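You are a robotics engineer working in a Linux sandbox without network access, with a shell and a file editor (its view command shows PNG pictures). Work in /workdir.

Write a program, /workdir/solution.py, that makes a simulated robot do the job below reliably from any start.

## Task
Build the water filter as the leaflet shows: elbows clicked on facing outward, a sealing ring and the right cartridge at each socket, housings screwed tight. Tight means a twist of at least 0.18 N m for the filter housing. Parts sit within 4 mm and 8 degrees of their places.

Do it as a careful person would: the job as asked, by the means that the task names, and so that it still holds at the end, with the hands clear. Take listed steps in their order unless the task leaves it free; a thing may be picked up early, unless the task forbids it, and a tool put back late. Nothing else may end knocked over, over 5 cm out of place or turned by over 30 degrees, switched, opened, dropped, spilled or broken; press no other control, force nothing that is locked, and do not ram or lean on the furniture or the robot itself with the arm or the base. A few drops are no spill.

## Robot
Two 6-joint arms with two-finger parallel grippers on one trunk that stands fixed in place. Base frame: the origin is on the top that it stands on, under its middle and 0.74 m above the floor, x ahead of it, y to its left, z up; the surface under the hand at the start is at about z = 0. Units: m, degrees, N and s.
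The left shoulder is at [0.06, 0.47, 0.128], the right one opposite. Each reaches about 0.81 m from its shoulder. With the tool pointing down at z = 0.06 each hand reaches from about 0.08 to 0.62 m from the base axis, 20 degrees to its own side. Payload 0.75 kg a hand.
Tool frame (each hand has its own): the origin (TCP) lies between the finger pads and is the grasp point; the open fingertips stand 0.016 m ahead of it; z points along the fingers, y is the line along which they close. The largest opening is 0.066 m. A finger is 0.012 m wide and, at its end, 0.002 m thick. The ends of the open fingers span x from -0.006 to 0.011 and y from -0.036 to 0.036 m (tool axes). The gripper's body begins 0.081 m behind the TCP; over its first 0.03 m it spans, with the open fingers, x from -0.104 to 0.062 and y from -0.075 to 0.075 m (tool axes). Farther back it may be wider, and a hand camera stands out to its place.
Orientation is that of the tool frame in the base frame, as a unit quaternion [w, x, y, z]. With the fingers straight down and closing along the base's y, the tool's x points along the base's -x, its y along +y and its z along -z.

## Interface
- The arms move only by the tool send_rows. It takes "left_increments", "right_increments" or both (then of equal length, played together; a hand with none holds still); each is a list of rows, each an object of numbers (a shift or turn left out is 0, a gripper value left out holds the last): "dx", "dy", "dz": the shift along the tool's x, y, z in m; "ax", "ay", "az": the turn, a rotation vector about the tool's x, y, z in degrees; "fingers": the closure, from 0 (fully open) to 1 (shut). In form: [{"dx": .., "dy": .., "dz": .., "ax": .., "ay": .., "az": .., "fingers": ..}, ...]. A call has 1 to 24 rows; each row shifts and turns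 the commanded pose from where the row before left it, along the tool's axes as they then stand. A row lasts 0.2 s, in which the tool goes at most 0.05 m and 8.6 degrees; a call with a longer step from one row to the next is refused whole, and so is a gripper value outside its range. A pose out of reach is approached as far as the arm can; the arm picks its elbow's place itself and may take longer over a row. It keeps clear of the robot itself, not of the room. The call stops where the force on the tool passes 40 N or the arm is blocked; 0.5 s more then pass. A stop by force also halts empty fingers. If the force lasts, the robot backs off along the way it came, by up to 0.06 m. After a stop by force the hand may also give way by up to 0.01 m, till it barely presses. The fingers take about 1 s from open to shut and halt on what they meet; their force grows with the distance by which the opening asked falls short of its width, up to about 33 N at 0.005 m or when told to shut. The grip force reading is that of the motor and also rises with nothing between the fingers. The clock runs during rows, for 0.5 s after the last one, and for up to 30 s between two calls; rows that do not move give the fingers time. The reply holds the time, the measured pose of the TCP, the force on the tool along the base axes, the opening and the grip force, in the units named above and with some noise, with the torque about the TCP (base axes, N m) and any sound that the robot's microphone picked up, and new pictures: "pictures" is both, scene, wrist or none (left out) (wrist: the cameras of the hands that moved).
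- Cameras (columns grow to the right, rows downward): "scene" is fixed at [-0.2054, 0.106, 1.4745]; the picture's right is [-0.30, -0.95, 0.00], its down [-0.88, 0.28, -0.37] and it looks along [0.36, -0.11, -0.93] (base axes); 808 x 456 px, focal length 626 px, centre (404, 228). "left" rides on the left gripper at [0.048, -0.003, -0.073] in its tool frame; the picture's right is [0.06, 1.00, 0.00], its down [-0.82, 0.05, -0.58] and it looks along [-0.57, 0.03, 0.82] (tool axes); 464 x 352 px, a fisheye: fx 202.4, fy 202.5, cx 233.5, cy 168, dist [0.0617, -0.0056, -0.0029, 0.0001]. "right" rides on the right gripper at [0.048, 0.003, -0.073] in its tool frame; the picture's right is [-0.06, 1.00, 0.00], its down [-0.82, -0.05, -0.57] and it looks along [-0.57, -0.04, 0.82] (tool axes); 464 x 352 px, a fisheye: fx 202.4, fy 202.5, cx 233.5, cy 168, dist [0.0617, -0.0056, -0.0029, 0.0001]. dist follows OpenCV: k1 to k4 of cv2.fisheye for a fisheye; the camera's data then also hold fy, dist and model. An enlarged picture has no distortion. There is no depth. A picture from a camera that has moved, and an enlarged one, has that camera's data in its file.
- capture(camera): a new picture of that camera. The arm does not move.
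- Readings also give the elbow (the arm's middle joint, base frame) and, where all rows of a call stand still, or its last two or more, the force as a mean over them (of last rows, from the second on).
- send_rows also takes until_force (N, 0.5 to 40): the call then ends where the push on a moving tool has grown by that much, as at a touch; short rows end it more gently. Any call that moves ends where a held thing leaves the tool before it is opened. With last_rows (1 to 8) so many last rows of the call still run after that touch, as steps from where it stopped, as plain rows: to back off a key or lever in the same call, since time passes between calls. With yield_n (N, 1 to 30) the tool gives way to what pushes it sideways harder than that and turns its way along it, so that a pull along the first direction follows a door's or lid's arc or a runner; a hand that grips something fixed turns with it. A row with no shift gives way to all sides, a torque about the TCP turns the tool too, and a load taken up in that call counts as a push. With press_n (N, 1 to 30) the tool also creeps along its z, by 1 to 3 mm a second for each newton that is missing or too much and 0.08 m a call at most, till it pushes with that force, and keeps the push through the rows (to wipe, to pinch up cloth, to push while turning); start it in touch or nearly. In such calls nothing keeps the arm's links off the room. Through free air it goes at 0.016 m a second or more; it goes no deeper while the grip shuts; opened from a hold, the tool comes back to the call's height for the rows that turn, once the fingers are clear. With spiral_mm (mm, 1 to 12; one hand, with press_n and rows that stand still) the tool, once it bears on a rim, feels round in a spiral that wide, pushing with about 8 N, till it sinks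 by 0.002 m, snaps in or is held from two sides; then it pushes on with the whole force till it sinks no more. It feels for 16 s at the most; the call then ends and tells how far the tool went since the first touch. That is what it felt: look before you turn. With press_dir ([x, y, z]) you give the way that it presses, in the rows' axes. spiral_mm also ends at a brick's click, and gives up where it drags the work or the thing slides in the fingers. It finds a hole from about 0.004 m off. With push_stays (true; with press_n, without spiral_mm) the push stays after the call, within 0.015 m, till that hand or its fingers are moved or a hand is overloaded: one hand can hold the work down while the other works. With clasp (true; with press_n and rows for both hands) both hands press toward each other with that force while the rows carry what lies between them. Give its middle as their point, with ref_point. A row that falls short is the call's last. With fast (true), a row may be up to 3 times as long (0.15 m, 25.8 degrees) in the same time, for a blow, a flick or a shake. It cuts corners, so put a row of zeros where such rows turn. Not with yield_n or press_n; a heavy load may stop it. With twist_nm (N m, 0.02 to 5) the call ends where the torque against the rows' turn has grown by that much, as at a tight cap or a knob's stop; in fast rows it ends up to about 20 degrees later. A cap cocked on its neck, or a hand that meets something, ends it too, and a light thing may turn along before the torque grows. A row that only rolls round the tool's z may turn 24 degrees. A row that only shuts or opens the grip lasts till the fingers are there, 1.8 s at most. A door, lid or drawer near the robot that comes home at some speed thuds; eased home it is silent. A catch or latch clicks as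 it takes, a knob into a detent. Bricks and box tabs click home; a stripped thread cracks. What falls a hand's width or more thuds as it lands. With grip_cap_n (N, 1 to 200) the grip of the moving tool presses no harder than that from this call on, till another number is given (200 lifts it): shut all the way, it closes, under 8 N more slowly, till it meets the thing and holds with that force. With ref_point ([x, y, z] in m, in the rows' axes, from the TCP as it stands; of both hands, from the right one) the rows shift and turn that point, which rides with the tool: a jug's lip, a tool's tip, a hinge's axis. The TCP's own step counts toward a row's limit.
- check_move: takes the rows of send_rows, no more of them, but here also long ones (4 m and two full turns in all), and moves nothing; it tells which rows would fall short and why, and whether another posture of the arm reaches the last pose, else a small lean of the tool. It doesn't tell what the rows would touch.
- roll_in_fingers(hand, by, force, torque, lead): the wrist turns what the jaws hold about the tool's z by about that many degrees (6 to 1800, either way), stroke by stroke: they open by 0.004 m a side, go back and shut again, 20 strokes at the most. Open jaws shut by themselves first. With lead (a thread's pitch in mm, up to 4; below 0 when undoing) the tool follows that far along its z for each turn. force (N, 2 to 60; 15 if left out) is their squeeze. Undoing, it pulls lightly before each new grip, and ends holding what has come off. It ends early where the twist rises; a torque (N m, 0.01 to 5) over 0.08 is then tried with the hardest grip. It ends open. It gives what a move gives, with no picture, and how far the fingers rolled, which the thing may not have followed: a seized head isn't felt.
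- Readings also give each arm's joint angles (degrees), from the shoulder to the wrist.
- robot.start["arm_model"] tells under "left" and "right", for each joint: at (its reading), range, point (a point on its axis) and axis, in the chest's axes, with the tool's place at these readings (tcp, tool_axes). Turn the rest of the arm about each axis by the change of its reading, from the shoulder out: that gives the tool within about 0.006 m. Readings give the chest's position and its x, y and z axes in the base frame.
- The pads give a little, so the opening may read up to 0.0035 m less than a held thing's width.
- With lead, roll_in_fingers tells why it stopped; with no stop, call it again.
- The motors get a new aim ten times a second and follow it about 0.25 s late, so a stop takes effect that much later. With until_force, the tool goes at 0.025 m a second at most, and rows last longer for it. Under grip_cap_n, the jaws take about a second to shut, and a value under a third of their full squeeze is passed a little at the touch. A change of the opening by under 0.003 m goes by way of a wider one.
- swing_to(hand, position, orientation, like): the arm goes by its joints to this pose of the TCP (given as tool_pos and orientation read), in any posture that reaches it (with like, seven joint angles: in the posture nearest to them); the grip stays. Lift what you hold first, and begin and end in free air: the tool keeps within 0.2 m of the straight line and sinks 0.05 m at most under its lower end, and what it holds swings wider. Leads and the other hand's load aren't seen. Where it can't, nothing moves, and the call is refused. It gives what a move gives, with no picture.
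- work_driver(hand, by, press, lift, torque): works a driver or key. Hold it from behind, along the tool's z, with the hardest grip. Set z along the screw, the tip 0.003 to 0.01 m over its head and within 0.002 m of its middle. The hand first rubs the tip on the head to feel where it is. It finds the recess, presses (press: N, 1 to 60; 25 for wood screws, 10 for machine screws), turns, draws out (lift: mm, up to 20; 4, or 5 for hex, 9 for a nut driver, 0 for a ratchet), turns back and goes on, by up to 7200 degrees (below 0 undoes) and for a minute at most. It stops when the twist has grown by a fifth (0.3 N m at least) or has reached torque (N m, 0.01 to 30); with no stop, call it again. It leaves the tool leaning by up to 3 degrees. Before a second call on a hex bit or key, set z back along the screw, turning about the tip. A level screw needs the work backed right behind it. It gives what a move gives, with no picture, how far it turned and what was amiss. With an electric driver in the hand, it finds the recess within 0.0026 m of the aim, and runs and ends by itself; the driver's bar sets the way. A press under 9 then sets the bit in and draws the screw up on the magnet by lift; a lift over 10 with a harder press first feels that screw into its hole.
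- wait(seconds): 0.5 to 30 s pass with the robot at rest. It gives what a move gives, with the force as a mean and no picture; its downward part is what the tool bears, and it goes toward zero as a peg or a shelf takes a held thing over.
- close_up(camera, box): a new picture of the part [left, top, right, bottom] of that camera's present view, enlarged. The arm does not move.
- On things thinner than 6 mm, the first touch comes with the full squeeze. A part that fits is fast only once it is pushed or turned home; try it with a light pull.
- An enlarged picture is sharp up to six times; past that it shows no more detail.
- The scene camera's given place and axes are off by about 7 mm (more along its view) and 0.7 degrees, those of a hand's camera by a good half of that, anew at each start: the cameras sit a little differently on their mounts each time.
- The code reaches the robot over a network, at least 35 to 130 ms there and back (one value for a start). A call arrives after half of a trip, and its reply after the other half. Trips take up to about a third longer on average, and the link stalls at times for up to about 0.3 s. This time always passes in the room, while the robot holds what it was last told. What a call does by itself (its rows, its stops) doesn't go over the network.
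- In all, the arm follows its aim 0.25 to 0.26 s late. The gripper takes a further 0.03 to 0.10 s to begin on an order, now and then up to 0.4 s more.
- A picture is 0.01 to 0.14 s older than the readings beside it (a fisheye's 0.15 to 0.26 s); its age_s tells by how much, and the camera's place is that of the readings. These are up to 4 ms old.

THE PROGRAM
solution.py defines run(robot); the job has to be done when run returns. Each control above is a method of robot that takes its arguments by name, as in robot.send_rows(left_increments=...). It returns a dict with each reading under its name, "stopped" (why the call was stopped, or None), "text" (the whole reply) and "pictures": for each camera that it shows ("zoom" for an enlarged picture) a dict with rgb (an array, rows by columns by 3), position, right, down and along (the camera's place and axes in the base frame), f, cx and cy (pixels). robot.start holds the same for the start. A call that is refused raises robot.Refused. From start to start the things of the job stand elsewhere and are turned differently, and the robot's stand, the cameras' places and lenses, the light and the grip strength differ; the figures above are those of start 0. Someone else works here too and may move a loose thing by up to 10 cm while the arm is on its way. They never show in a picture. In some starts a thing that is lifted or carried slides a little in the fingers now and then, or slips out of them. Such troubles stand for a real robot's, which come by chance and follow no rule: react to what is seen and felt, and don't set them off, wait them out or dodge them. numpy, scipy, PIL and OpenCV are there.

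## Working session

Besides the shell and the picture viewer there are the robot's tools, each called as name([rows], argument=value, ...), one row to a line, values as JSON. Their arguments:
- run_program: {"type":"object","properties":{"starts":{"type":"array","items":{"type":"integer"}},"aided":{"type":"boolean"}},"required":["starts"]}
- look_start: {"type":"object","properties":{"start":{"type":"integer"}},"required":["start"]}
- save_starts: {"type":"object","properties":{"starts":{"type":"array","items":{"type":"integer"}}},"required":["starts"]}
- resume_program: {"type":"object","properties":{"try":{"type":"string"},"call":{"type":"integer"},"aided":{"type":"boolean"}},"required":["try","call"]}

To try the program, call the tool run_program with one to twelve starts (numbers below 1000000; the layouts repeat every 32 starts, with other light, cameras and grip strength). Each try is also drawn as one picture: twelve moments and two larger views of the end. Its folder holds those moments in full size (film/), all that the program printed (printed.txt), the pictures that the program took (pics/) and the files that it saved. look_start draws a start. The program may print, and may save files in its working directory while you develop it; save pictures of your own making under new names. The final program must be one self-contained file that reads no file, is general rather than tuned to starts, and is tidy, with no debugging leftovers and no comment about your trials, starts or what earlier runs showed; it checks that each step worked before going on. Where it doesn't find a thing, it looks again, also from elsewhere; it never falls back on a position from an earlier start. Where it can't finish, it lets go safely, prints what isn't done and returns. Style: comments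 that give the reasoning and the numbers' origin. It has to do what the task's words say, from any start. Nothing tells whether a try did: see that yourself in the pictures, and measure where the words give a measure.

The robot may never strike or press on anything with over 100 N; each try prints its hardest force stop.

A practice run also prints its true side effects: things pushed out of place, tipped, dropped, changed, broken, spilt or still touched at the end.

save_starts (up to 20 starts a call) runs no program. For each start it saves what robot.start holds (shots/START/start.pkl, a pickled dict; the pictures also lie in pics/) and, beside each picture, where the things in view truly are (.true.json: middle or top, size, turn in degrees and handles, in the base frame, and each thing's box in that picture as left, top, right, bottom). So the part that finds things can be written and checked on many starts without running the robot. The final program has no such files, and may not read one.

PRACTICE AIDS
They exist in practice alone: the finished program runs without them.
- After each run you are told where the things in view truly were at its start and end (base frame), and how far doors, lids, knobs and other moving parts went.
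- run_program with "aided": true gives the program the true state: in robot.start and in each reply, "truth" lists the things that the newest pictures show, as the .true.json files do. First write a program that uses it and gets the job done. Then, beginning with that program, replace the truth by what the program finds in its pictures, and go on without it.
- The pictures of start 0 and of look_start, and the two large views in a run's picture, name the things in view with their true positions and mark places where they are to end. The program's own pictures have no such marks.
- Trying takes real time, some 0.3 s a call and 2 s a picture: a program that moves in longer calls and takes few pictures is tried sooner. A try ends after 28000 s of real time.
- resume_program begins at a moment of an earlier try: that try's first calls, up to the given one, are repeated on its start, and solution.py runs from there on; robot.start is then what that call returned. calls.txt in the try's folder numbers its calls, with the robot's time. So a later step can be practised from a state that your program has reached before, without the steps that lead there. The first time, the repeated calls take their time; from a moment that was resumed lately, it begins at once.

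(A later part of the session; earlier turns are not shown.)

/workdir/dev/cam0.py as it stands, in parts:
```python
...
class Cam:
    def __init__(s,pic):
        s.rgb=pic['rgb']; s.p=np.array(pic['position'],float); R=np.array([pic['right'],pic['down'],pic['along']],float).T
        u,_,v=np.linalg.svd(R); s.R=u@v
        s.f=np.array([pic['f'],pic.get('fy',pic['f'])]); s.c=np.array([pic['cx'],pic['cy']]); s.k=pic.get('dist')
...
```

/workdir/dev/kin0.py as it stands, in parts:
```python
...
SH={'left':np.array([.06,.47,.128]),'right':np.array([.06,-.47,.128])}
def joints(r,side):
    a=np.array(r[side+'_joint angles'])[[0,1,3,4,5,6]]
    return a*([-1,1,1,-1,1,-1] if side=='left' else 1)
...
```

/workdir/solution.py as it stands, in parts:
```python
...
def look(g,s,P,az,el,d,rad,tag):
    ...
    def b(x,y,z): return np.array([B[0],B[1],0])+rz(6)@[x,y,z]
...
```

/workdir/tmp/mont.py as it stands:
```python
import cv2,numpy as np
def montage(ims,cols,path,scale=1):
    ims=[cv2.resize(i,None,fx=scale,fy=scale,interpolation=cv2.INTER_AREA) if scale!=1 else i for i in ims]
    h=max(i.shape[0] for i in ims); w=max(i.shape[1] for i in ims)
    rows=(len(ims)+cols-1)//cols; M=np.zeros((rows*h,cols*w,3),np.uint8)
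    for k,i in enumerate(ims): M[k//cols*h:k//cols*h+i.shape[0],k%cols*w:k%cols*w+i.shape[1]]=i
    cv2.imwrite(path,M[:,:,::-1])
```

View /workdir/tmp/b.png

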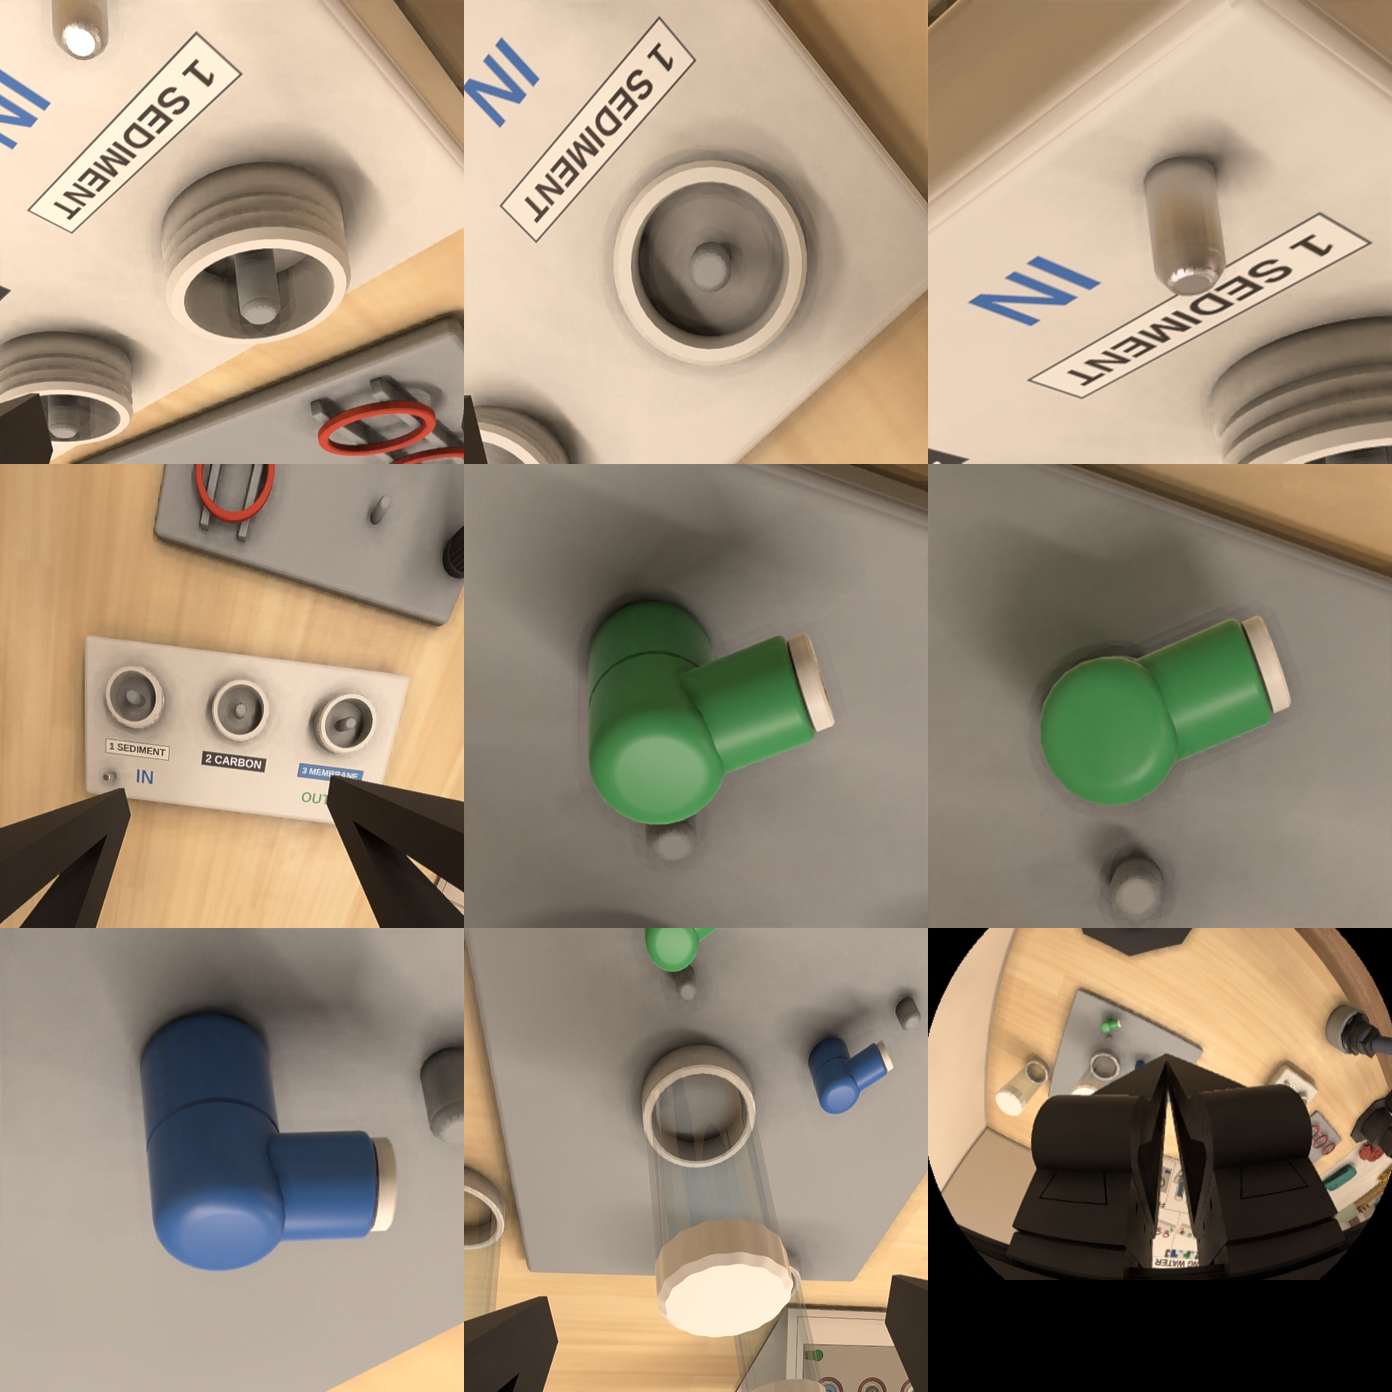

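```bash
cd /workdir; mkdir -p src; cat > src/10_geometry.py <<'E'
# ---------------------------------------------------------------------------
# Geometry: poses are 4x4 matrices, angles are degrees, lengths are metres.
# ---------------------------------------------------------------------------

X, Y, Z = np.eye(3)


def unit(v):
    v = np.asarray(v, float)
    return v / (np.linalg.norm(v, axis=-1, keepdims=True) + 1e-12)


def turn(axis, degrees):
    return Rotation.from_rotvec(np.radians(degrees) * unit(axis)).as_matrix()


def rx(degrees):
    c, s = math.cos(math.radians(degrees)), math.sin(math.radians(degrees))
    return np.array([[1, 0, 0], [0, c, -s], [0, s, c]])


def ry(degrees):
    c, s = math.cos(math.radians(degrees)), math.sin(math.radians(degrees))
    return np.array([[c, 0, s], [0, 1, 0], [-s, 0, c]])


def rz(degrees):
    c, s = math.cos(math.radians(degrees)), math.sin(math.radians(degrees))
    return np.array([[c, -s, 0], [s, c, 0], [0, 0, 1]])


def pose(position=(0, 0, 0), axes=None):
    T = np.eye(4)
    T[:3, 3] = position
    if axes is not None:
        T[:3, :3] = axes
    return T


def inv(T):
    return pose(-T[:3, :3].T @ T[:3, 3], T[:3, :3].T)


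def apply(T, points):
    return np.asarray(points) @ T[:3, :3].T + T[:3, 3]


def shifted(T, by):
    return pose(T[:3, 3] + by, T[:3, :3])


def nudge(T, step):
    """T moved by a shift and a rotation vector (rad) given in its own axes."""
    return T @ pose(step[:3], Rotation.from_rotvec(step[3:]).as_matrix())


def difference(A, B):
    """The step for which nudge(A, step) is B."""
    D = inv(A) @ B
    return np.r_[D[:3, 3], Rotation.from_matrix(D[:3, :3]).as_rotvec()]


def gap(A, B):
    """Distance and angle between two poses."""
    step = difference(A, B)
    return np.linalg.norm(step[:3]), math.degrees(np.linalg.norm(step[3:]))


def angle(a, b):
    return math.degrees(math.acos(np.clip(unit(a) @ unit(b), -1, 1)))


def heading(v):
    return math.degrees(math.atan2(v[1], v[0]))


def wrap(degrees):
    return (degrees + 180) % 360 - 180


def aligning(a, b):
    """The least rotation that takes direction a to direction b."""
    axis = np.cross(a, b)
    return turn(axis, angle(a, b)) if np.linalg.norm(axis) > 1e-9 else np.eye(3)


def frame(z, x_hint=X):
    """Axes with the given z, their x as near to the hint as may be."""
    z = unit(z)
    if abs(z @ unit(x_hint)) > 0.999:
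        x_hint = np.roll(z, 1) * [1, -1, 1] + 0.1
    y = unit(np.cross(z, x_hint))
    return np.array([np.cross(y, z), y, z]).T


def circle(radius, z=0.0, centre=(0, 0), n=48):
    t = np.linspace(0, 2 * np.pi, n, endpoint=False)
    return np.c_[centre[0] + radius * np.cos(t), centre[1] + radius * np.sin(t), np.full(n, z)]


def lathe(*profile, centre=(0, 0), n=48):
    """Corner points of a convex solid turned about z, from (radius, z) pairs."""
    return np.vstack([circle(r, z, centre, n) for r, z in profile])


def box(x, y, z):
    return np.array(list(itertools.product(x, y, z)), float)
E
cat > src/00_head.py <<'E'
"""Builds the drinking water filter."""

import itertools
import math

import cv2
import numpy as np
from scipy.spatial.transform import Rotation
E
cat > src/20_vision.py <<'E'
# ---------------------------------------------------------------------------
# Pictures, and fitting the outline of a known shape to them.
# ---------------------------------------------------------------------------

# Edges are sought in the logarithm of red, green and blue, where a step keeps
# its size under any light and colour cast. Each kind of edge weighs the three
# steps from the shape's inside to its outside; ANY takes a step of any colour.
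ANY = np.zeros(3)
DARK_INSIDE = np.array([0.33, 0.34, 0.33])
LIGHT_INSIDE = -DARK_INSIDE
BLUE_INSIDE = np.array([1.0, 0.0, -1.0])
GREEN_INSIDE = np.array([1.0, -1.3, 0.3])
RED_INSIDE = np.array([-1.0, 1.0, 0.0])
PALE_ON_WOOD = np.array([1.5, 0.0, -1.5])


class View:
    """A picture, its lens, and the camera's pose in the base frame."""

    def __init__(self, picture, camera_pose=None):
        self.rgb = np.asarray(picture["rgb"])
        u, _, v = np.linalg.svd(np.array([picture[k] for k in ("right", "down", "along")], float).T)
        self.read_pose = pose(picture["position"], u @ v)
        self.pose = self.read_pose if camera_pose is None else camera_pose
        self.focal = np.array([picture["f"], picture.get("fy", picture["f"])], float)
        self.centre = np.array([picture["cx"], picture["cy"]], float) - 0.5
        self.fisheye = picture.get("dist")
        self.size = np.array(self.rgb.shape[1::-1])
        # The 12 keeps the grain of black areas from looking like edges.
        self.log = np.log(self.rgb.astype(np.float32) + 12)
        self.free = np.ones(self.rgb.shape[:2], bool)
        if self.fisheye is not None:
            # The fisheye's picture circle just touches the left and right borders.
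            rows, cols = np.indices(self.free.shape)
            self.free = np.hypot(cols - self.size[0] / 2, rows - self.size[1] / 2) < 0.485 * self.size[0]
        self._blurred = {}

    @property
    def eye(self):
        return self.pose[:3, 3]

    def _bend(self, t):
        k, s = self.fisheye, t * t
        return 1 + s * (k[0] + s * (k[1] + s * (k[2] + s * k[3])))

    def pixels(self, points):
        """Pixels of points given in the base frame."""
        v = (np.asarray(points) - self.eye) @ self.pose[:3, :3]
        if self.fisheye is None:
            return self.centre + self.focal * v[..., :2] / np.maximum(v[..., 2:], 1e-4)
        r = np.hypot(v[..., 0], v[..., 1]) + 1e-12
        t = np.minimum(np.arctan2(r, v[..., 2]), 1.6)
        return self.centre + self.focal * v[..., :2] * (t * self._bend(t) / r)[..., None]

    def rays(self, pixels):
        """Directions, in the base frame, in which these pixels look."""
        m = (np.asarray(pixels, float) - self.centre) / self.focal
        if self.fisheye is None:
            v = np.concatenate([m, np.ones_like(m[..., :1])], -1)
        else:
            t = bent = np.linalg.norm(m, axis=-1, keepdims=True) + 1e-12
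            for _ in range(6):
                t = bent / self._bend(t)
            v = np.concatenate([m * np.sin(t) / bent, np.cos(t)], -1)
        return unit(v) @ self.pose[:3, :3].T

    def on_level(self, pixels, z):
        d = self.rays(pixels)
        return self.eye + d * (z - self.eye[2]) / np.minimum(d[..., 2:], -1e-3)

    def shows(self, pixels, margin=2):
        """Whether pixels lie in the picture and are not hidden."""
        inside = np.all((pixels >= margin) & (pixels <= self.size - 1 - margin), -1)
        at = np.clip(np.rint(pixels), 0, self.size - 1).astype(int)
        return inside & self.free[at[..., 1], at[..., 0]]

    def blurred(self, sigma):
        if sigma not in self._blurred:
            self._blurred[sigma] = cv2.GaussianBlur(self.log, (0, 0), sigma)
        return self._blurred[sigma]

    def sample(self, image, pixels):
        at = np.asarray(pixels, np.float32)
        flat = at.reshape(-1, at.shape[-2], 2)
        out = cv2.remap(image, flat[..., 0], flat[..., 1], cv2.INTER_LINEAR, borderMode=cv2.BORDER_REPLICATE)
        return out.reshape(at.shape[:-1] + image.shape[2:])

    def cover(self, solids, grow=0):
        """Mask of the pixels that convex solids (corner points, base frame) cover."""
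        mask = np.zeros(self.free.shape, np.uint8)
        for corners in solids:
            ahead = corners[(corners - self.eye) @ self.pose[:3, 2] > 0.002]
            if len(ahead) > 2:
                rim = self.pixels(along_loop(rim_of(ahead, self.eye, self.pose[:3, 2]), 0.003)[0])
                cv2.fillPoly(mask, [np.rint(np.clip(rim, -5000, 5000)).astype(np.int32)], 1)
        if grow:
            mask = cv2.dilate(mask, cv2.getStructuringElement(cv2.MORPH_ELLIPSE, (2 * grow + 1,) * 2))
        return mask > 0

    def hide(self, solids, grow=3):
        self.free = self.free & ~self.cover(solids, grow)


def flattened(points, eye, forward):
    v = (points - eye) @ frame(forward)
    return (v[:, :2] / np.maximum(v[:, 2:], 1e-4) * 1000).astype(np.float32)


def rim_of(corners, eye, forward=None):
    """The corners on a convex solid's silhouette, anticlockwise as the eye sees them."""
    forward = corners.mean(0) - eye if forward is None else forward
    return corners[cv2.convexHull(flattened(corners, eye, forward), clockwise=True, returnPoints=False)[:, 0]]


def along_loop(loop, spacing):
    """Evenly spread points on a closed polygon, and its direction at each."""
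    sides = np.roll(loop, -1, 0) - loop
    lengths = np.linalg.norm(sides, axis=1)
    ends = np.cumsum(lengths)
    n = max(8, int(ends[-1] / spacing))
    s = (np.arange(n) + 0.5) * ends[-1] / n
    k = np.searchsorted(ends, s)
    directions = unit(sides[k])
    return loop[k] + directions * (s - ends[k] + lengths[k])[:, None], directions


def covered(points, corners, eye, margin=0.0):
    """Whether points appear within a convex solid's silhouette, by more than margin (rad)."""
    rim = rim_of(corners, eye) - eye
    normals = unit(np.cross(rim, np.roll(rim, -1, 0)))
    return np.all(unit(points - eye) @ normals.T < -margin, axis=1)


class Edges:
    """Points on a shape's edges, each with the edge's direction and kind.

    The directions run anticlockwise round the inside, as the camera sees it."""

    def __init__(self, eye):
        self.eye = eye
        self.parts = []

    def add(self, points, directions, kind, unless_behind=()):
        keep = np.ones(len(points), bool)
        for solid in unless_behind:
            keep &= ~covered(points, solid, self.eye, -0.002)
        self.parts.append((points[keep], directions[keep], np.tile(kind, (keep.sum(), 1))))

    def silhouette(self, corners, kind, spacing, unless_behind=(), where=None):
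        points, directions = along_loop(rim_of(corners, self.eye), spacing)
        keep = slice(None) if where is None else where(points)
        self.add(points[keep], directions[keep], kind, unless_behind)

    def arrays(self):
        return [np.vstack(column) for column in zip(*self.parts)]


def strength(steps, kinds):
    """How well colour steps (n, k, 3) agree with the kinds (n, 3) of edge expected."""
    signed = np.einsum("nkc,nc->nk", steps, kinds)
    tint = steps - steps.mean(-1, keepdims=True)
    plain = np.sqrt(steps.mean(-1) ** 2 + 2 * (tint ** 2).sum(-1))
    return np.where(kinds.any(1)[:, None], signed, plain)


def projected(view, shape, T):
    """A shape's edges in a view: pixels, outward normals, kinds, pixel shift per nudge of T."""
    points, directions, kinds = shape(apply(inv(T), view.eye)).arrays()
    world, axes = apply(T, points), T[:3, :3]
    pixels = view.pixels(world)
    by_shift = np.stack([(view.pixels(world + 1e-5 * axes[:, k]) - pixels) / 1e-5 for k in range(3)], -1)
    tangents = unit(np.einsum("nik,nk->ni", by_shift, directions))
    by_turn = np.cross(points[:, None, :], by_shift)
    return pixels, tangents[:, ::-1] * [-1, 1], kinds, np.concatenate([by_shift, by_turn], -1)


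def spread(shift, degrees):
    """Covariance of a pose from its standard deviations (one number, or one for each axis)."""
    return np.diag(np.r_[np.broadcast_to(shift, 3), np.radians(np.broadcast_to(degrees, 3))] ** 2)


def spread_about(T, covariance, origin):
    """A covariance that is given about another frame, in the axes of T."""
    A = inv(T) @ origin
    carry = np.kron(np.eye(2), A[:3, :3])
    carry[:3, 3:] = np.cross(A[:3, 3], A[:3, :3].T).T
    return carry @ covariance @ carry.T


def search(view, shape, T, covariance, tries=3000):
    """The pose within the covariance whose outline meets most edges, by narrowing random trials."""
    random = np.random.default_rng(0)
    for stage in range(4):
        pixels, normals, kinds, shift = projected(view, shape, T)
        near = np.all((pixels > -0.1 * view.size) & (pixels < 1.1 * view.size), 1)
        if near.sum() < 12:
            break
        pick = random.permutation(np.flatnonzero(near))[:160]
        steps = random.multivariate_normal(np.zeros(6), covariance, tries // (1 + stage))
        steps[0] = 0
        moved = np.einsum("nik,sk->nsi", shift[pick], steps)
        # The wider the trials are strewn, the wider an edge must reach to catch one.
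        reach = int(np.clip(round(np.sqrt((moved ** 2).mean()) / 5), 1, 8))
        at, across, image = pixels[pick, None] + moved, 1.5 * reach * normals[pick, None], view.blurred(reach)
        step = strength(view.sample(image, at + across) - view.sample(image, at - across), kinds[pick])
        score = np.where(view.shows(at), np.clip(step / 0.25, -0.5, 1), 0.15).mean(0)
        best = steps[np.argsort(-score)[:12]]
        T = nudge(T, best[0])
        covariance = 0.5 * np.cov(best.T) + 0.04 * covariance
    return T


class Fit:
    """A fitted pose; support is the share of the visible outline that lies on edges."""

    def __init__(self, T, information, support, count):
        self.pose, self.information, self.support, self.count = T, information, support, count


def edge_offsets(view, shape, T, reach, faint):
    """For each visible edge point: its shift per nudge, and the offsets and strengths of steps across it."""
    pixels, normals, kinds, shift = projected(view, shape, T)
    seen = view.shows(pixels) & view.shows(pixels + 2 * normals) & view.shows(pixels - 2 * normals)
    if not seen.any():
        return np.zeros((0, 6)), np.zeros(0), np.zeros(0, bool)
    pixels, normals, kinds, shift = pixels[seen], normals[seen], kinds[seen], shift[seen]
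    offsets = np.arange(-reach - 1.5, reach + 1.6, 0.5)
    line = pixels[:, None] + offsets[:, None] * normals[:, None]
    sideways = normals[:, None, ::-1] * [-1, 1]
    profile = sum(view.sample(view.blurred(0.7), line + k * sideways) for k in (-1.5, 0, 1.5)) / 3
    power = strength(profile[:, 4:] - profile[:, :-4], kinds) * view.shows(line[:, 2:-2], 1)
    left, mid, right = power[:, :-2], power[:, 1:-1], power[:, 2:]
    offsets = offsets[3:-3]
    # Strong edges count alike, so that the nearest wins unless it is much weaker.
    merit = np.where((mid >= left) & (mid > right), np.sqrt(np.clip(mid, 0, 0.4)), 0)
    k = np.argmax(merit * np.exp(-0.5 * (offsets / reach) ** 2), 1)
    n = np.arange(len(k))
    left, mid, right = left[n, k], mid[n, k], right[n, k]
    fine = 0.25 * (left - right) / np.minimum(left - 2 * mid + right, -1e-6)
    found = (merit[n, k] > 0) & (mid > faint)
    return np.einsum("ni,nik->nk", normals, shift), offsets[k] + np.clip(fine, -0.25, 0.25), found


def fit(views, shape, T, covariance, expected=None, reaches=(8, 5, 3, 2, 2), faint=0.04):
    """Pulls a shape's outline onto the nearest edges; the covariance ties it to the expected pose."""
    expected = T if expected is None else expected
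    prior = np.linalg.inv(covariance)
    for reach in reaches:
        slopes, offsets, found = map(np.concatenate, zip(*[edge_offsets(v, shape, T, reach, faint) for v in views]))
        home, step = difference(T, expected), np.zeros(6)
        for width in (reach, 0.7 * reach, 0.5 * reach):
            weights = found / (1 + ((offsets - slopes @ step) / (0.5 * width)) ** 2) ** 2
            # Neighbouring points err together, so each counts as if it were 1.5 pixels off.
            information = (slopes.T * weights) @ slopes / 1.5 ** 2
            step = np.linalg.solve(information + prior, (slopes.T * weights) @ offsets / 1.5 ** 2 + prior @ home)
        T = nudge(T, step)
    agrees = found & (np.abs(offsets - slopes @ step) < 0.6 * reaches[-1])
    return Fit(T, information, agrees.sum() / max(len(agrees), 1), int(agrees.sum()))
E
cat > dev/load.py <<'E'
import glob,sys,pickle,json,os
sys.path[:0]=['/workdir/tmp','/workdir/dev']
for f in sorted(glob.glob('/workdir/src/*.py')): exec(compile(open(f).read(),f,'exec'))
from mont import montage
def draw(view,shape,T,im=None,col=(255,0,255),S=2):
    if im is None:
        im=view.rgb.copy(); im[~view.free]=im[~view.free]//2+np.array([0,60,0],np.uint8); im=cv2.resize(im,None,fx=S,fy=S,interpolation=cv2.INTER_CUBIC)
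    px,n,k,_=projected(view,shape,T)
    for u in px:
        if np.abs(u).max()<5000: cv2.circle(im,tuple(np.rint((u+.5)*S-.5).astype(int)),1 if S>1 else 0,col,-1)
    return im
E
cat > tmp/basefit.py <<'E'
from load import *
G=dict(top=.030,rim=.048,rin=.0185,sp=.086,sy=.022,ly=-.019,lw=.028,lh=.006)
def mk(G):
    def shape(eye):
        e=Edges(eye)
        for x in (-G['sp'],0,G['sp']):
            e.silhouette(circle(G['rin'],G['rim'],(x,G['sy'])),DARK_INSIDE,.003)
        socks=[lathe((.023,G['top']),(.023,G['rim']),centre=(x,G['sy']),n=16) for x in (-G['sp'],0,G['sp'])]
        for x in (0,G['sp']):
            e.silhouette(box((x-G['lw'],x+G['lw']),(G['ly']-G['lh'],G['ly']+G['lh']),(G['top'],)),DARK_INSIDE,.003,socks)
        if G.get('slab',1):
            r=.002
            slab=np.vstack([box((-.135+a,.135-a),(-.065+b,.065-b),(c,G['top']-c)) for a,b,c in ((0,r,r),(r,0,r),(r,r,0),(.3*r,r,.3*r),(r,.3*r,.3*r))])
            e.silhouette(slab,PALE_ON_WOOD,.006,socks)
        return e
    return shape
if __name__=='__main__':
    L=pickle.load(open('/workdir/runs/006_start21/log.pkl','rb'))
    B=pose((.286,.008,0),rz(6)); ims=[]; out=[]
    import time; t=time.time()
    for l in L[1:]:
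        v=View(l['pic']); sh=mk(G)
        v.free&=cv2.erode((cv2.GaussianBlur(v.rgb,(0,0),3).max(2)>50).astype(np.uint8),np.ones((9,9)))>0
        C=spread_about(B,spread(.008,3),v.pose)
        T=search(v,sh,B,C); f=fit([v],sh,T,C*4,B)
        cam=B@inv(f.pose)@v.pose; d=difference(v.pose,cam)
        out.append((l,cam,f))
        print(l['side'],round(f.support,2),f.count,np.round((cam-v.pose)[:3,3]*1000,1),np.round(np.degrees(v.pose[:3,:3]@d[3:]),1))
        ims.append(draw(v,sh,f.pose)[:400,150:800])
    print(time.time()-t)
    montage([ims[i] for i in (0,1,2,23,24,25)],2,'/workdir/tmp/b.png')
E
cd /workdir/tmp; PYTHONPATH=/workdir/dev python3 basefit.py
```

```text
Traceback (most recent call last):
  File "/workdir/tmp/basefit.py", line 1, in <module>
    from load import *
  File "/workdir/dev/load.py", line 3, in <module>
    for f in sorted(glob.glob('/workdir/src/*.py')): exec(compile(open(f).read(),f,'exec'))
                                                     ~~~~^^^^^^^^^^^^^^^^^^^^^^^^^^^^^^^^^^
  File "/workdir/src/00_head.py", line 6, in <module>
    import cv2
ModuleNotFoundError: No module named 'cv2'
```

View /workdir/tmp/b.png

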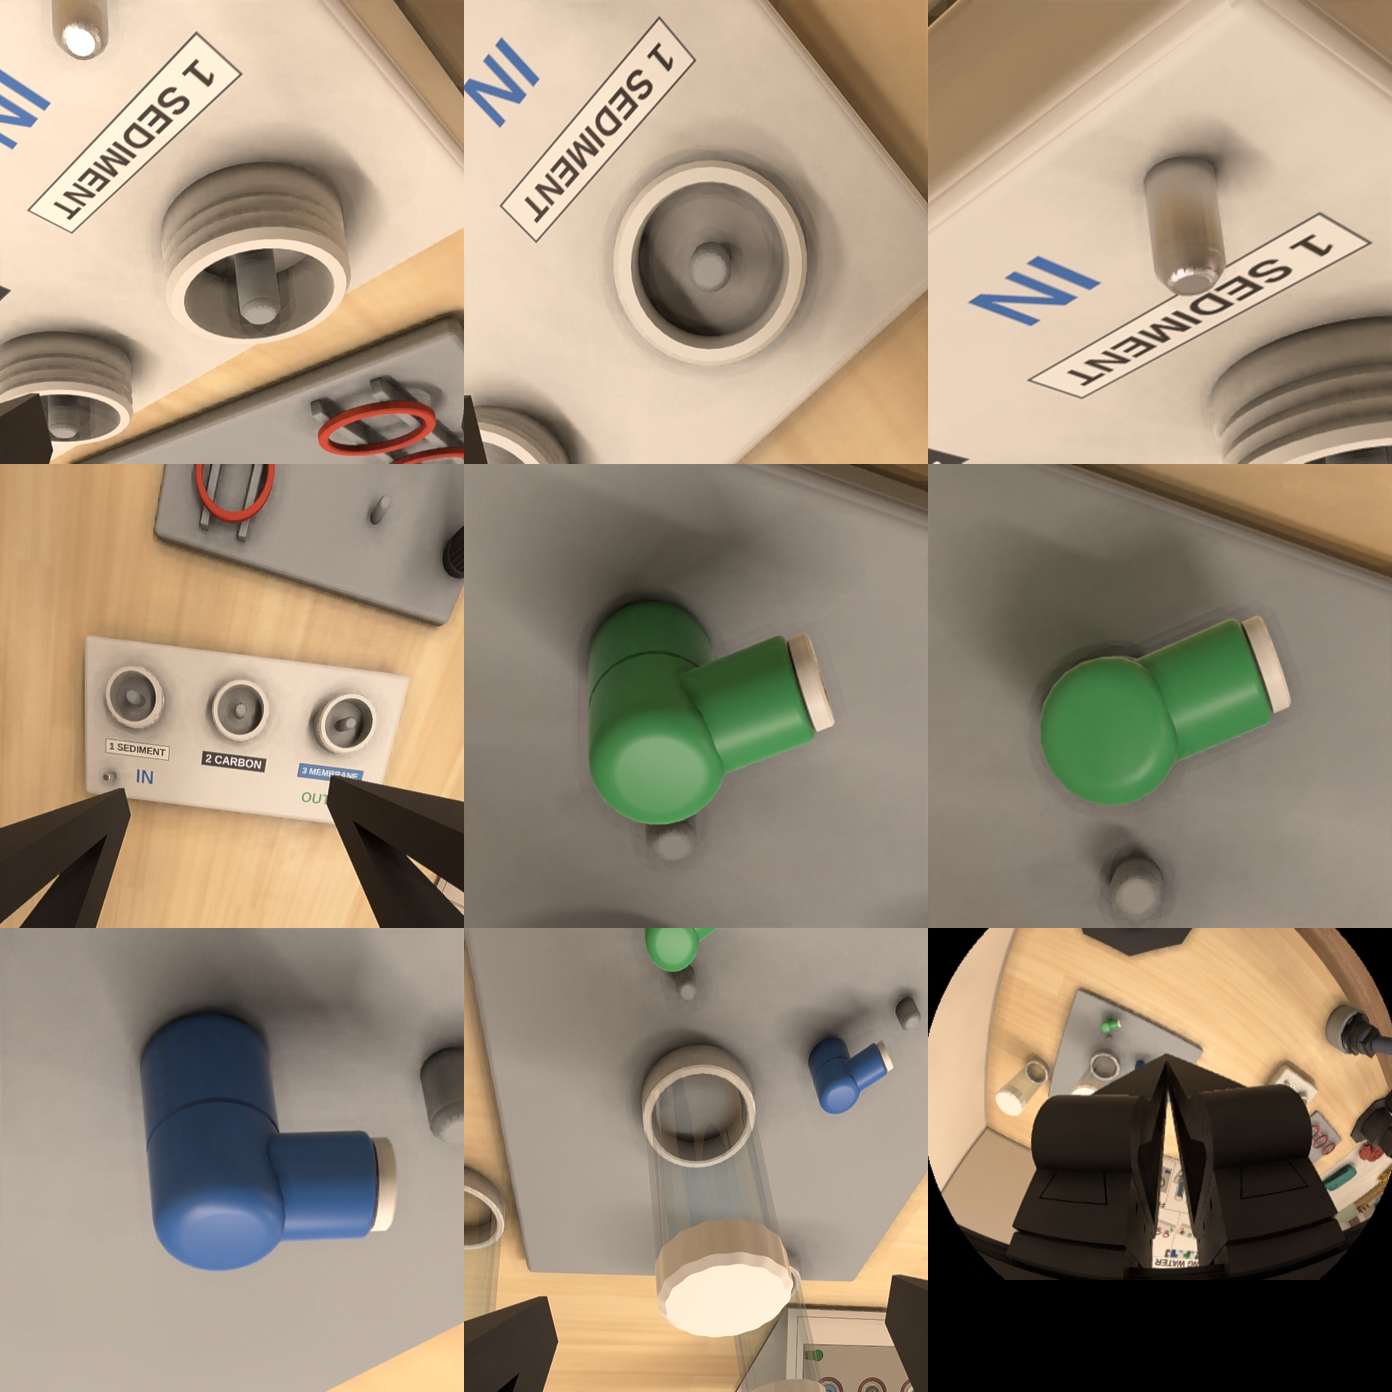

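```bash
cd /workdir; echo $PYTHONPATH; mv tmp/mont.py tmp/basefit.py dev/; cd dev; python3 basefit.py
```

```text
right 0.97 308 [-0.7  2.  10.5] [-0.8  0.7 -4.8]
right 0.94 302 [-1.4 13.5  5.2] [-1.5  1.4 -5. ]
right 0.98 319 [-0.7  5.2  8.2] [-1.5  0.3 -4.7]
right 0.82 272 [-4.9 -2.4  5.5] [ 1.7  2.8 -4.8]
right 0.84 280 [-1.7 -3.4  7.7] [ 0.3  2.6 -4.7]
right 0.81 263 [-1.1 -3.6  7.7] [-0.   2.5 -5. ]
right 0.82 262 [-2.1 -4.6  5.8] [ 1.4  3.7 -4.5]
right 0.83 252 [-1.2 -4.6  6.5] [ 0.7  3.5 -4.5]
right 0.77 264 [-4.1 -4.8  3.2] [ 2.   2.7 -5. ]
right 0.93 272 [ 3.8 -5.4  7. ] [-0.1  2.8 -4.6]
right 0.88 283 [ 0.3 -2.7  8.8] [-0.1  2.9 -4.5]
right 0.95 271 [-1.1 10.9  9.2] [-2.   1.5 -4.9]
right 0.89 282 [-2.6  3.5  7.8] [-0.7  0.9 -5. ]
right 0.97 307 [-0.1  4.5 11.4] [ 0.1  3.1 -4.8]
right 0.92 284 [-1.3  8.5  9.5] [-1.5  1.4 -4.8]
right 0.83 245 [-1.3 -2.2  7.4] [ 0.2  2.4 -5. ]
right 0.94 300 [-1.4 -0.3  7.7] [-0.3  1.1 -5.1]
right 0.81 243 [ 1.3 -5.7  7.1] [ 0.8  4.2 -3.7]
right 0.83 271 [-1.  -2.9  7.8] [-0.   2.4 -4.9]
right 0.86 289 [-1.5 -1.4  8.6] [-0.3  1.3 -5. ]
right 0.94 315 [-2.1 13.3  5.5] [-1.5  1.  -4.9]
right 0.97 321 [-0.8  1.8  8.4] [-0.8  1.2 -4.8]
left 0.88 304 [-1.2  7.7 -1.8] [-3.4 -0.1 -0.6]
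left 0.9 282 [ 0.6  5.  -1.8] [-3.4  0.1 -0.2]
left 0.93 286 [3.2 9.4 1.4] [-3.1  0.9 -0.5]
left 0.94 287 [-3.7  4.2 -4.1] [-3.4  0.  -0.1]
left 0.88 284 [-1.5  6.4  3.5] [-2.7  0.9 -0.8]
left 0.91 258 [0.7 9.9 3. ] [-4.1  0.8 -0.5]
left 0.91 285 [-4.2  7.  -2.4] [-4.1 -0.3 -0.4]
left 0.95 290 [ 1.8 10.1 -1.7] [-3.4 -0.1 -0. ]
left 0.95 307 [0.9 7.  0.3] [-3.1  0.8 -0.7]
left 0.99 335 [-4.6  9.7 -2.7] [-4.1 -0.3 -0.7]
left 0.93 286 [-0.6 13.2  3.4] [-4.4  0.7 -0.6]
left 0.96 293 [ 4.   8.1 -4.8] [-3.5 -0.3  0.1]
left 0.78 225 [ 6.8  8.5 11. ] [-2.   1.7 -1.1]
left 0.98 307 [-5.6  8.4 -2.2] [-4.4 -0.6 -0.4]
left 0.97 267 [-4.5  9.3 -3.4] [-4.8  0.1 -0.6]
left 0.95 303 [ 1.4  2.3 -2.8] [-3.2 -0.8  0.5]
left 0.97 328 [-1.9  6.8 -2.7] [-3.5 -0.5 -0.1]
left 0.96 290 [ 2.5  6.7 -3.1] [-3.3 -0.3  0.1]
left 0.99 304 [-4.9  8.7 -1.3] [-4.3 -0.9  0.4]
left 0.94 305 [-1.3  5.9 -0.6] [-3.2  0.  -0.5]
left 0.98 283 [ 0.4  9.9 -1.7] [-4.   0.2 -0.4]
left 0.99 289 [-3.5  8.3 -1.3] [-4.2 -0.9  0.8]
12.984210968017578
```

```bash
cd /workdir/dev; cat > geomfit.py <<'E'
from basefit import *
from scipy.optimize import least_squares
L=pickle.load(open('/workdir/runs/006_start21/log.pkl','rb'))[1:]
L2=pickle.load(open('/workdir/runs/007_start21/log.pkl','rb'))[:4]
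B=pose((.286,.008,0),rz(6)); V=[]
for l in L+L2:
    v=View(l['pic']); sh=mk(G)
    v.free&=cv2.erode((cv2.GaussianBlur(v.rgb,(0,0),3).max(2)>50).astype(np.uint8),np.ones((9,9)))>0
    C=spread_about(B,spread(.008,3),v.pose)
    T=search(v,sh,B,C); f=fit([v],sh,T,C*4,B); V.append([v,f.pose,C*25])
keys=['top','rim','rin','sp','sy','ly','lw','lh']
for it in range(6):
    H=np.zeros((len(keys),)*2); b=np.zeros(len(keys)); tot=[]
    for e in V:
        v,T,C=e; f=fit([v],mk(G),T,C,B,reaches=(3,2,2)); e[1]=T=f.pose
        px,n,kinds,shift=projected(v,mk(G),T)
        seen=v.shows(px)&v.shows(px+2*n)&v.shows(px-2*n)
        J,off,found=edge_offsets(v,mk(G),T,2,.04); px=px[seen]; n=n[seen]
        D=[]
        for k in keys:
            G2=dict(G); G2[k]+=.0003; p2,n2,_,_=projected(v,mk(G2),T)
            j=np.linalg.norm(px[:,None]-p2[None],axis=2).argmin(1); d=((p2[j]-px)*(n+n2[j])/2).sum(1); D.append(np.clip(d,-.7,.7)/.0003)
        D=np.array(D).T; w=found/(1+(off/.7)**2)**2; tot.append(np.average(off**2,weights=w))
        A=np.linalg.inv((J.T*w)@J); Dp=D-J@A@(J.T*w)@D
        H+=(Dp.T*w)@Dp; b+=(Dp.T*w)@off
    d=np.linalg.solve(H,b)
    for k,x in zip(keys,d): G[k]+=x
    print(np.sqrt(np.mean(tot)),{k:round(G[k]*1000,2) for k in keys})
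pickle.dump([(l['side'],l['r'],v.pose,B@inv(T)@v.pose) for l,(v,T,C) in zip(L+L2,V)],open('/workdir/tmp/cal21.pkl','wb'))
ims=[]
for l,(v,T,C) in zip(L2,V[-4:]):
    z=View(l['zoom']); f=fit([z],mk(G),T,spread_about(T,spread(.001,.3),v.pose)); print(np.round(difference(T,f.pose)*1000,1))
    def sh(eye):
        e=mk(G)(eye); e.silhouette(circle(.0215,G['rim'],(-G['sp'],G['sy'])),ANY,.002); e.silhouette(circle(.0225,G['top'],(-G['sp'],G['sy'])),ANY,.002)
        e.silhouette(lathe((.004,G['top']),(.004,G['top']+.016),centre=(-.108,-.044)),ANY,.001); e.silhouette(circle(.003,.054,(-G['sp'],G['sy'])),ANY,.001)
        e.silhouette(box((-G['sp']-G['lw'],-G['sp']+G['lw']),(G['ly']-G['lh'],G['ly']+G['lh']),(G['top'],)),DARK_INSIDE,.002); return e
    ims.append(draw(z,sh,T,S=1.5))
montage(ims,2,'/workdir/tmp/b.png')
E
python3 geomfit.py
```

```text
0.27617593681691593 {'top': np.float64(29.78), 'rim': np.float64(48.03), 'rin': np.float64(18.12), 'sp': np.float64(86.75), 'sy': np.float64(21.28), 'ly': np.float64(-19.71), 'lw': np.float64(28.28), 'lh': np.float64(6.16)}
0.20313956847458137 {'top': np.float64(29.2), 'rim': np.float64(47.68), 'rin': np.float64(18.04), 'sp': np.float64(86.94), 'sy': np.float64(20.85), 'ly': np.float64(-20.01), 'lw': np.float64(28.34), 'lh': np.float64(6.18)}
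0.19333772997652163 {'top': np.float64(28.83), 'rim': np.float64(47.44), 'rin': np.float64(18.02), 'sp': np.float64(86.98), 'sy': np.float64(20.66), 'ly': np.float64(-20.13), 'lw': np.float64(28.36), 'lh': np.float64(6.17)}
0.19143954936025098 {'top': np.float64(28.56), 'rim': np.float64(47.22), 'rin': np.float64(18.01), 'sp': np.float64(87.0), 'sy': np.float64(20.53), 'ly': np.float64(-20.21), 'lw': np.float64(28.36), 'lh': np.float64(6.17)}
0.1906542734790265 {'top': np.float64(28.34), 'rim': np.float64(47.05), 'rin': np.float64(18.0), 'sp': np.float64(86.99), 'sy': np.float64(20.47), 'ly': np.float64(-20.24), 'lw': np.float64(28.36), 'lh': np.float64(6.17)}
0.1901595325164278 {'top': np.float64(28.15), 'rim': np.float64(46.89), 'rin': np.float64(18.0), 'sp': np.float64(86.97), 'sy': np.float64(20.43), 'ly': np.float64(-20.27), 'lw': np.float64(28.36), 'lh': np.float64(6.17)}
[-0.1 -0.1  0.9  1.9 -3.3  0.9]
[-0.7  0.   0.1 -0.2  1.8  0.7]
[ 0.1  0.   0.1  0.5  0.1 -0.3]
[ 0.1 -0.1  0.8 -0.2 -0.3 -0.4]
```

View /workdir/tmp/b.png

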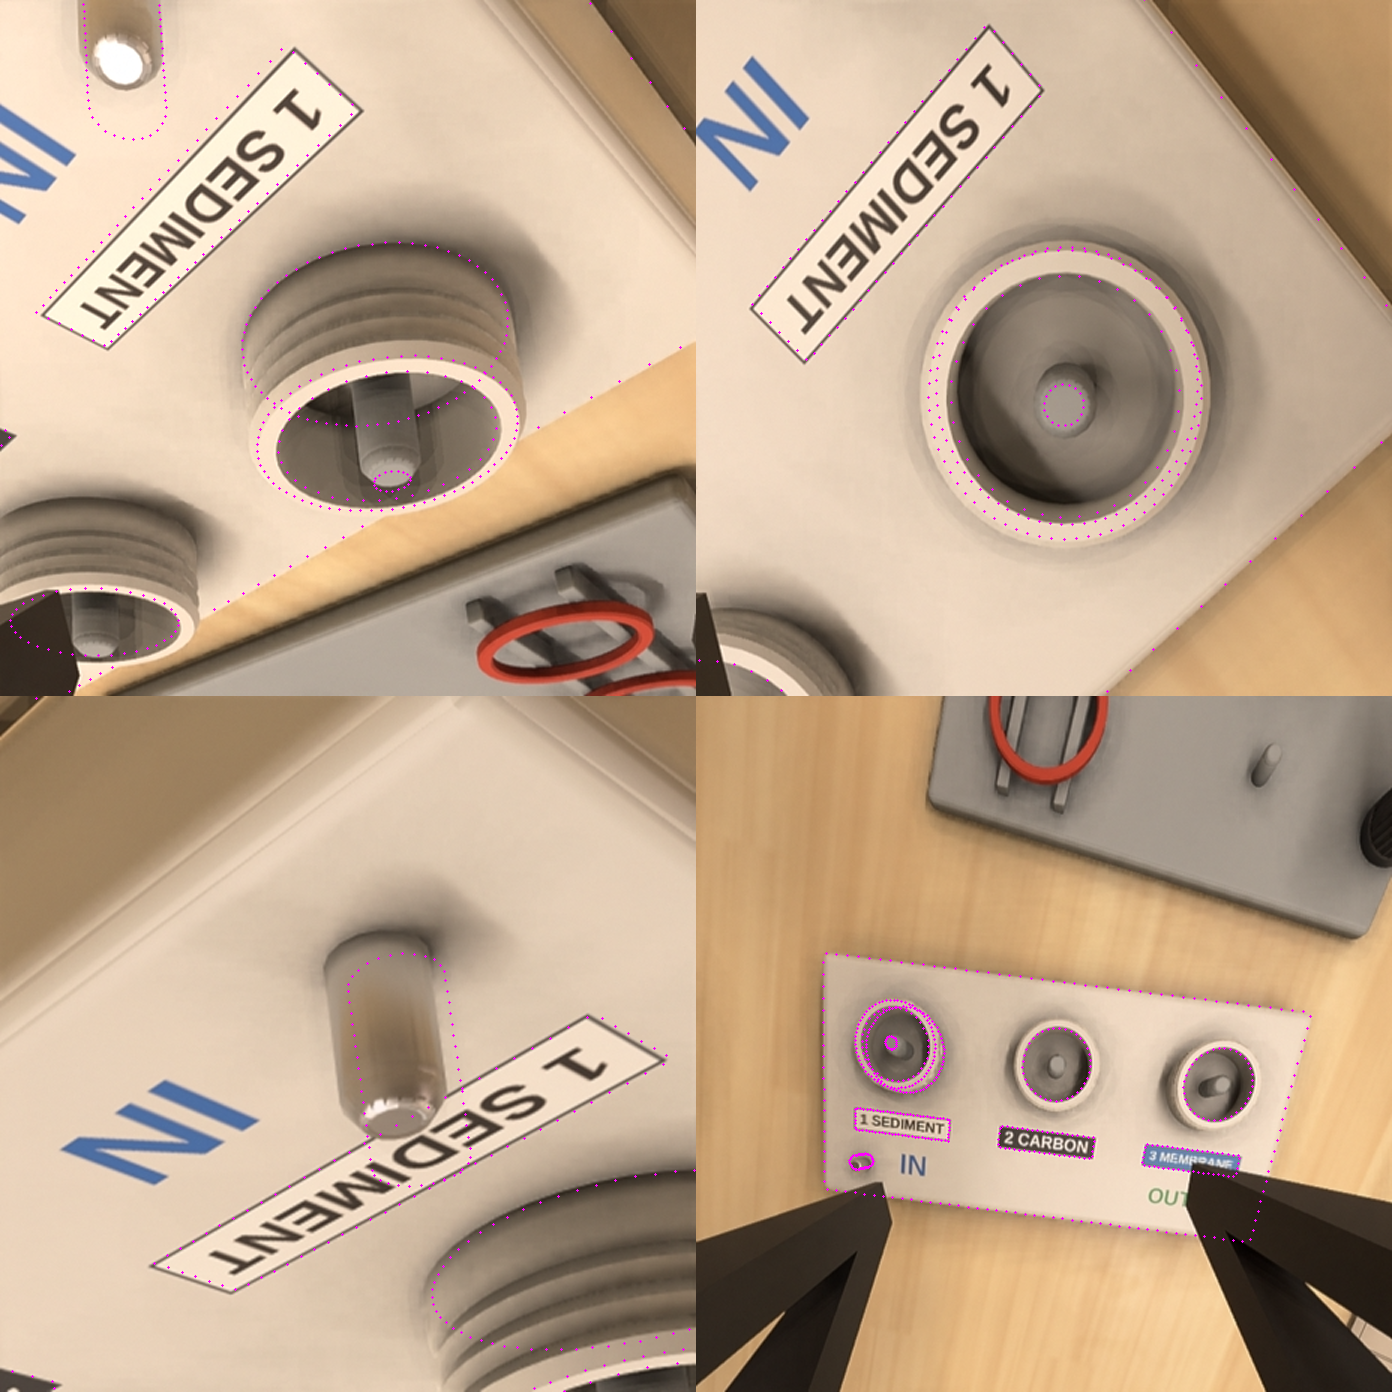

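```bash
cd /workdir/dev; cat > kinfit.py <<'E'
from load import *
import kin0
from scipy.optimize import least_squares
D=pickle.load(open('/workdir/tmp/cal21.pkl','rb'))[:44]
def frames(q,side):
    R=rz(q[0]); F=[pose(kin0.SH[side],R)]; R=R@ry(q[1]); F.append(pose(kin0.SH[side],R)); e=kin0.SH[side]+R@[.06,0,.3]
    R=R@ry(q[2]); F.append(pose(e,R)); w=e+R@[0,0,.3]; R=R@rz(q[3]); F.append(pose(w,R)); R=R@ry(q[4]); F.append(pose(w,R)); R=R@rz(q[5]); F.append(pose(w+R@[0,0,.2],R)); return F
AX=[2,1,1,2,1,2]
def grav(q,side):
    F=frames(q,side); ms=[(1,.8,(F[1][:3,3]+F[2][:3,3])/2),(2,.7,(F[2][:3,3]+F[3][:3,3])/2),(5,.8,apply(F[5],[-.01,0,-.11]))]
    return np.array([sum(m*np.cross(c-F[j][:3,3],[0,0,-9.81])@F[j][:3,AX[j]] for k,m,c in ms if k>=j) for j in range(6)])
for side in('right','left'):
    S=[d for d in D if d[0]==side]; Q=[kin0.joints(d[1],side) for d in S]; Gv=[grav(q,side) for q in Q]
    dirs=[np.sign(b-a) for a,b in zip([Q[0]]+Q,Q)]
    for name,use in (('mount',[0]),('mount+off',[0,1]),('+sag',[0,1,2]),('+backlash',[0,1,2,3]),('+gravsign',[0,1,2,4]),('all',[0,1,2,3,4,5])):
        def res(x,pr=True):
            x=x.reshape(7,6); out=[]
            for d,q,g,s in zip(S,Q,Gv,dirs):
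                dq=(1 in use)*x[1]+(2 in use)*x[2]*g+(3 in use)*x[3]*s+(4 in use)*x[4]*np.tanh(g/.05)+(5 in use)*x[5]*q/90
                T0=frames(q,side)[5]; M=inv(T0)@d[2]
                T=pose(x[6,:3]/1000*[1,1,1],rz(x[6,5]))@nudge(frames(q+dq,side)[5],np.r_[x[0,:3]/1000,np.radians(x[0,3:])])@M
                tip=inv(M); e=difference(T@tip,d[3]@tip); out.append(np.r_[e[:3]*1000,np.degrees(e[3:])*3])
            out=np.array(out)
            return np.r_[out.ravel(),x[:6].ravel()/5,x[6]/1] if pr else out
        r=least_squares(res,np.zeros(42),loss='soft_l1'); o=res(r.x,False)
        print(side,name,'rms mm',np.round(o[:,:3].std(0),2),'deg',np.round(o[:,3:].std(0)/3,2))
        if name in('+sag','all'): print(np.round(r.x.reshape(7,6)[use+[6]],2))
E
python3 kinfit.py
```

```text
right mount rms mm [1.3  0.74 1.03] deg [0.87 0.68 0.36]
right mount+off rms mm [1.06 0.88 0.55] deg [0.38 0.37 0.14]
right +sag rms mm [1.07 0.86 0.54] deg [0.3  0.33 0.13]
[[  2.66  -2.18 -12.25   0.08   0.3    2.48]
 [ -0.48  -0.88  -1.67   1.22   0.28   2.47]
 [  0.     0.06   0.55  -0.56  -1.86  -2.82]
 [  0.08  -0.43  -8.9    0.     0.     0.21]]
right +backlash rms mm [1.02 0.81 0.54] deg [0.3  0.34 0.13]
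right +gravsign rms mm [1.07 0.87 0.55] deg [0.29 0.33 0.14]
right all rms mm [0.95 0.74 0.54] deg [0.27 0.36 0.31]
[[ 2.21 -2.22 -4.56  0.09  0.24  2.54]
 [-2.72 -0.53 -0.91  1.14 -0.38  2.54]
 [-0.   -0.07  0.52  0.22 -0.76 -0.05]
 [-0.05 -0.05 -0.07 -0.07  0.01 -0.09]
 [ 0.   -0.53 -0.91 -0.   -0.17 -1.32]
 [ 3.1   2.31  1.14  1.72  0.71  0.51]
 [ 0.09 -0.22 -2.24  0.    0.    0.39]]
left mount rms mm [0.73 0.84 1.18] deg [1.62 1.23 0.33]
left mount+off rms mm [0.62 0.5  0.54] deg [0.21 0.2  0.07]
left +sag rms mm [0.6  0.52 0.52] deg [0.17 0.19 0.08]
[[-2.27  0.43 -2.47 -0.4   0.3   0.36]
 [ 0.04 -0.51  1.04 -1.5  -1.45  0.36]
 [-0.    0.   -0.22 -0.44 -0.38 -0.41]
 [ 0.11  2.58 -4.9   0.    0.    0.09]]
left +backlash rms mm [0.59 0.53 0.5 ] deg [0.17 0.19 0.08]
left +gravsign rms mm [0.6  0.52 0.52] deg [0.17 0.19 0.08]
left all rms mm [0.58 0.5  0.45] deg [0.15 0.18 0.11]
[[-2.51  0.52  1.69 -0.42  0.29  0.34]
 [ 1.05 -0.75  0.43 -1.49 -1.29  0.34]
 [ 0.    0.13 -0.51  0.12 -0.64  0.05]
 [-0.02  0.   -0.01 -0.04  0.02 -0.03]
 [ 0.   -0.75  0.43 -0.02  0.1  -0.22]
 [ 1.44  0.13  1.19  0.73  0.22  0.14]
 [ 0.12  2.82 -3.14  0.    0.    0.05]]
```

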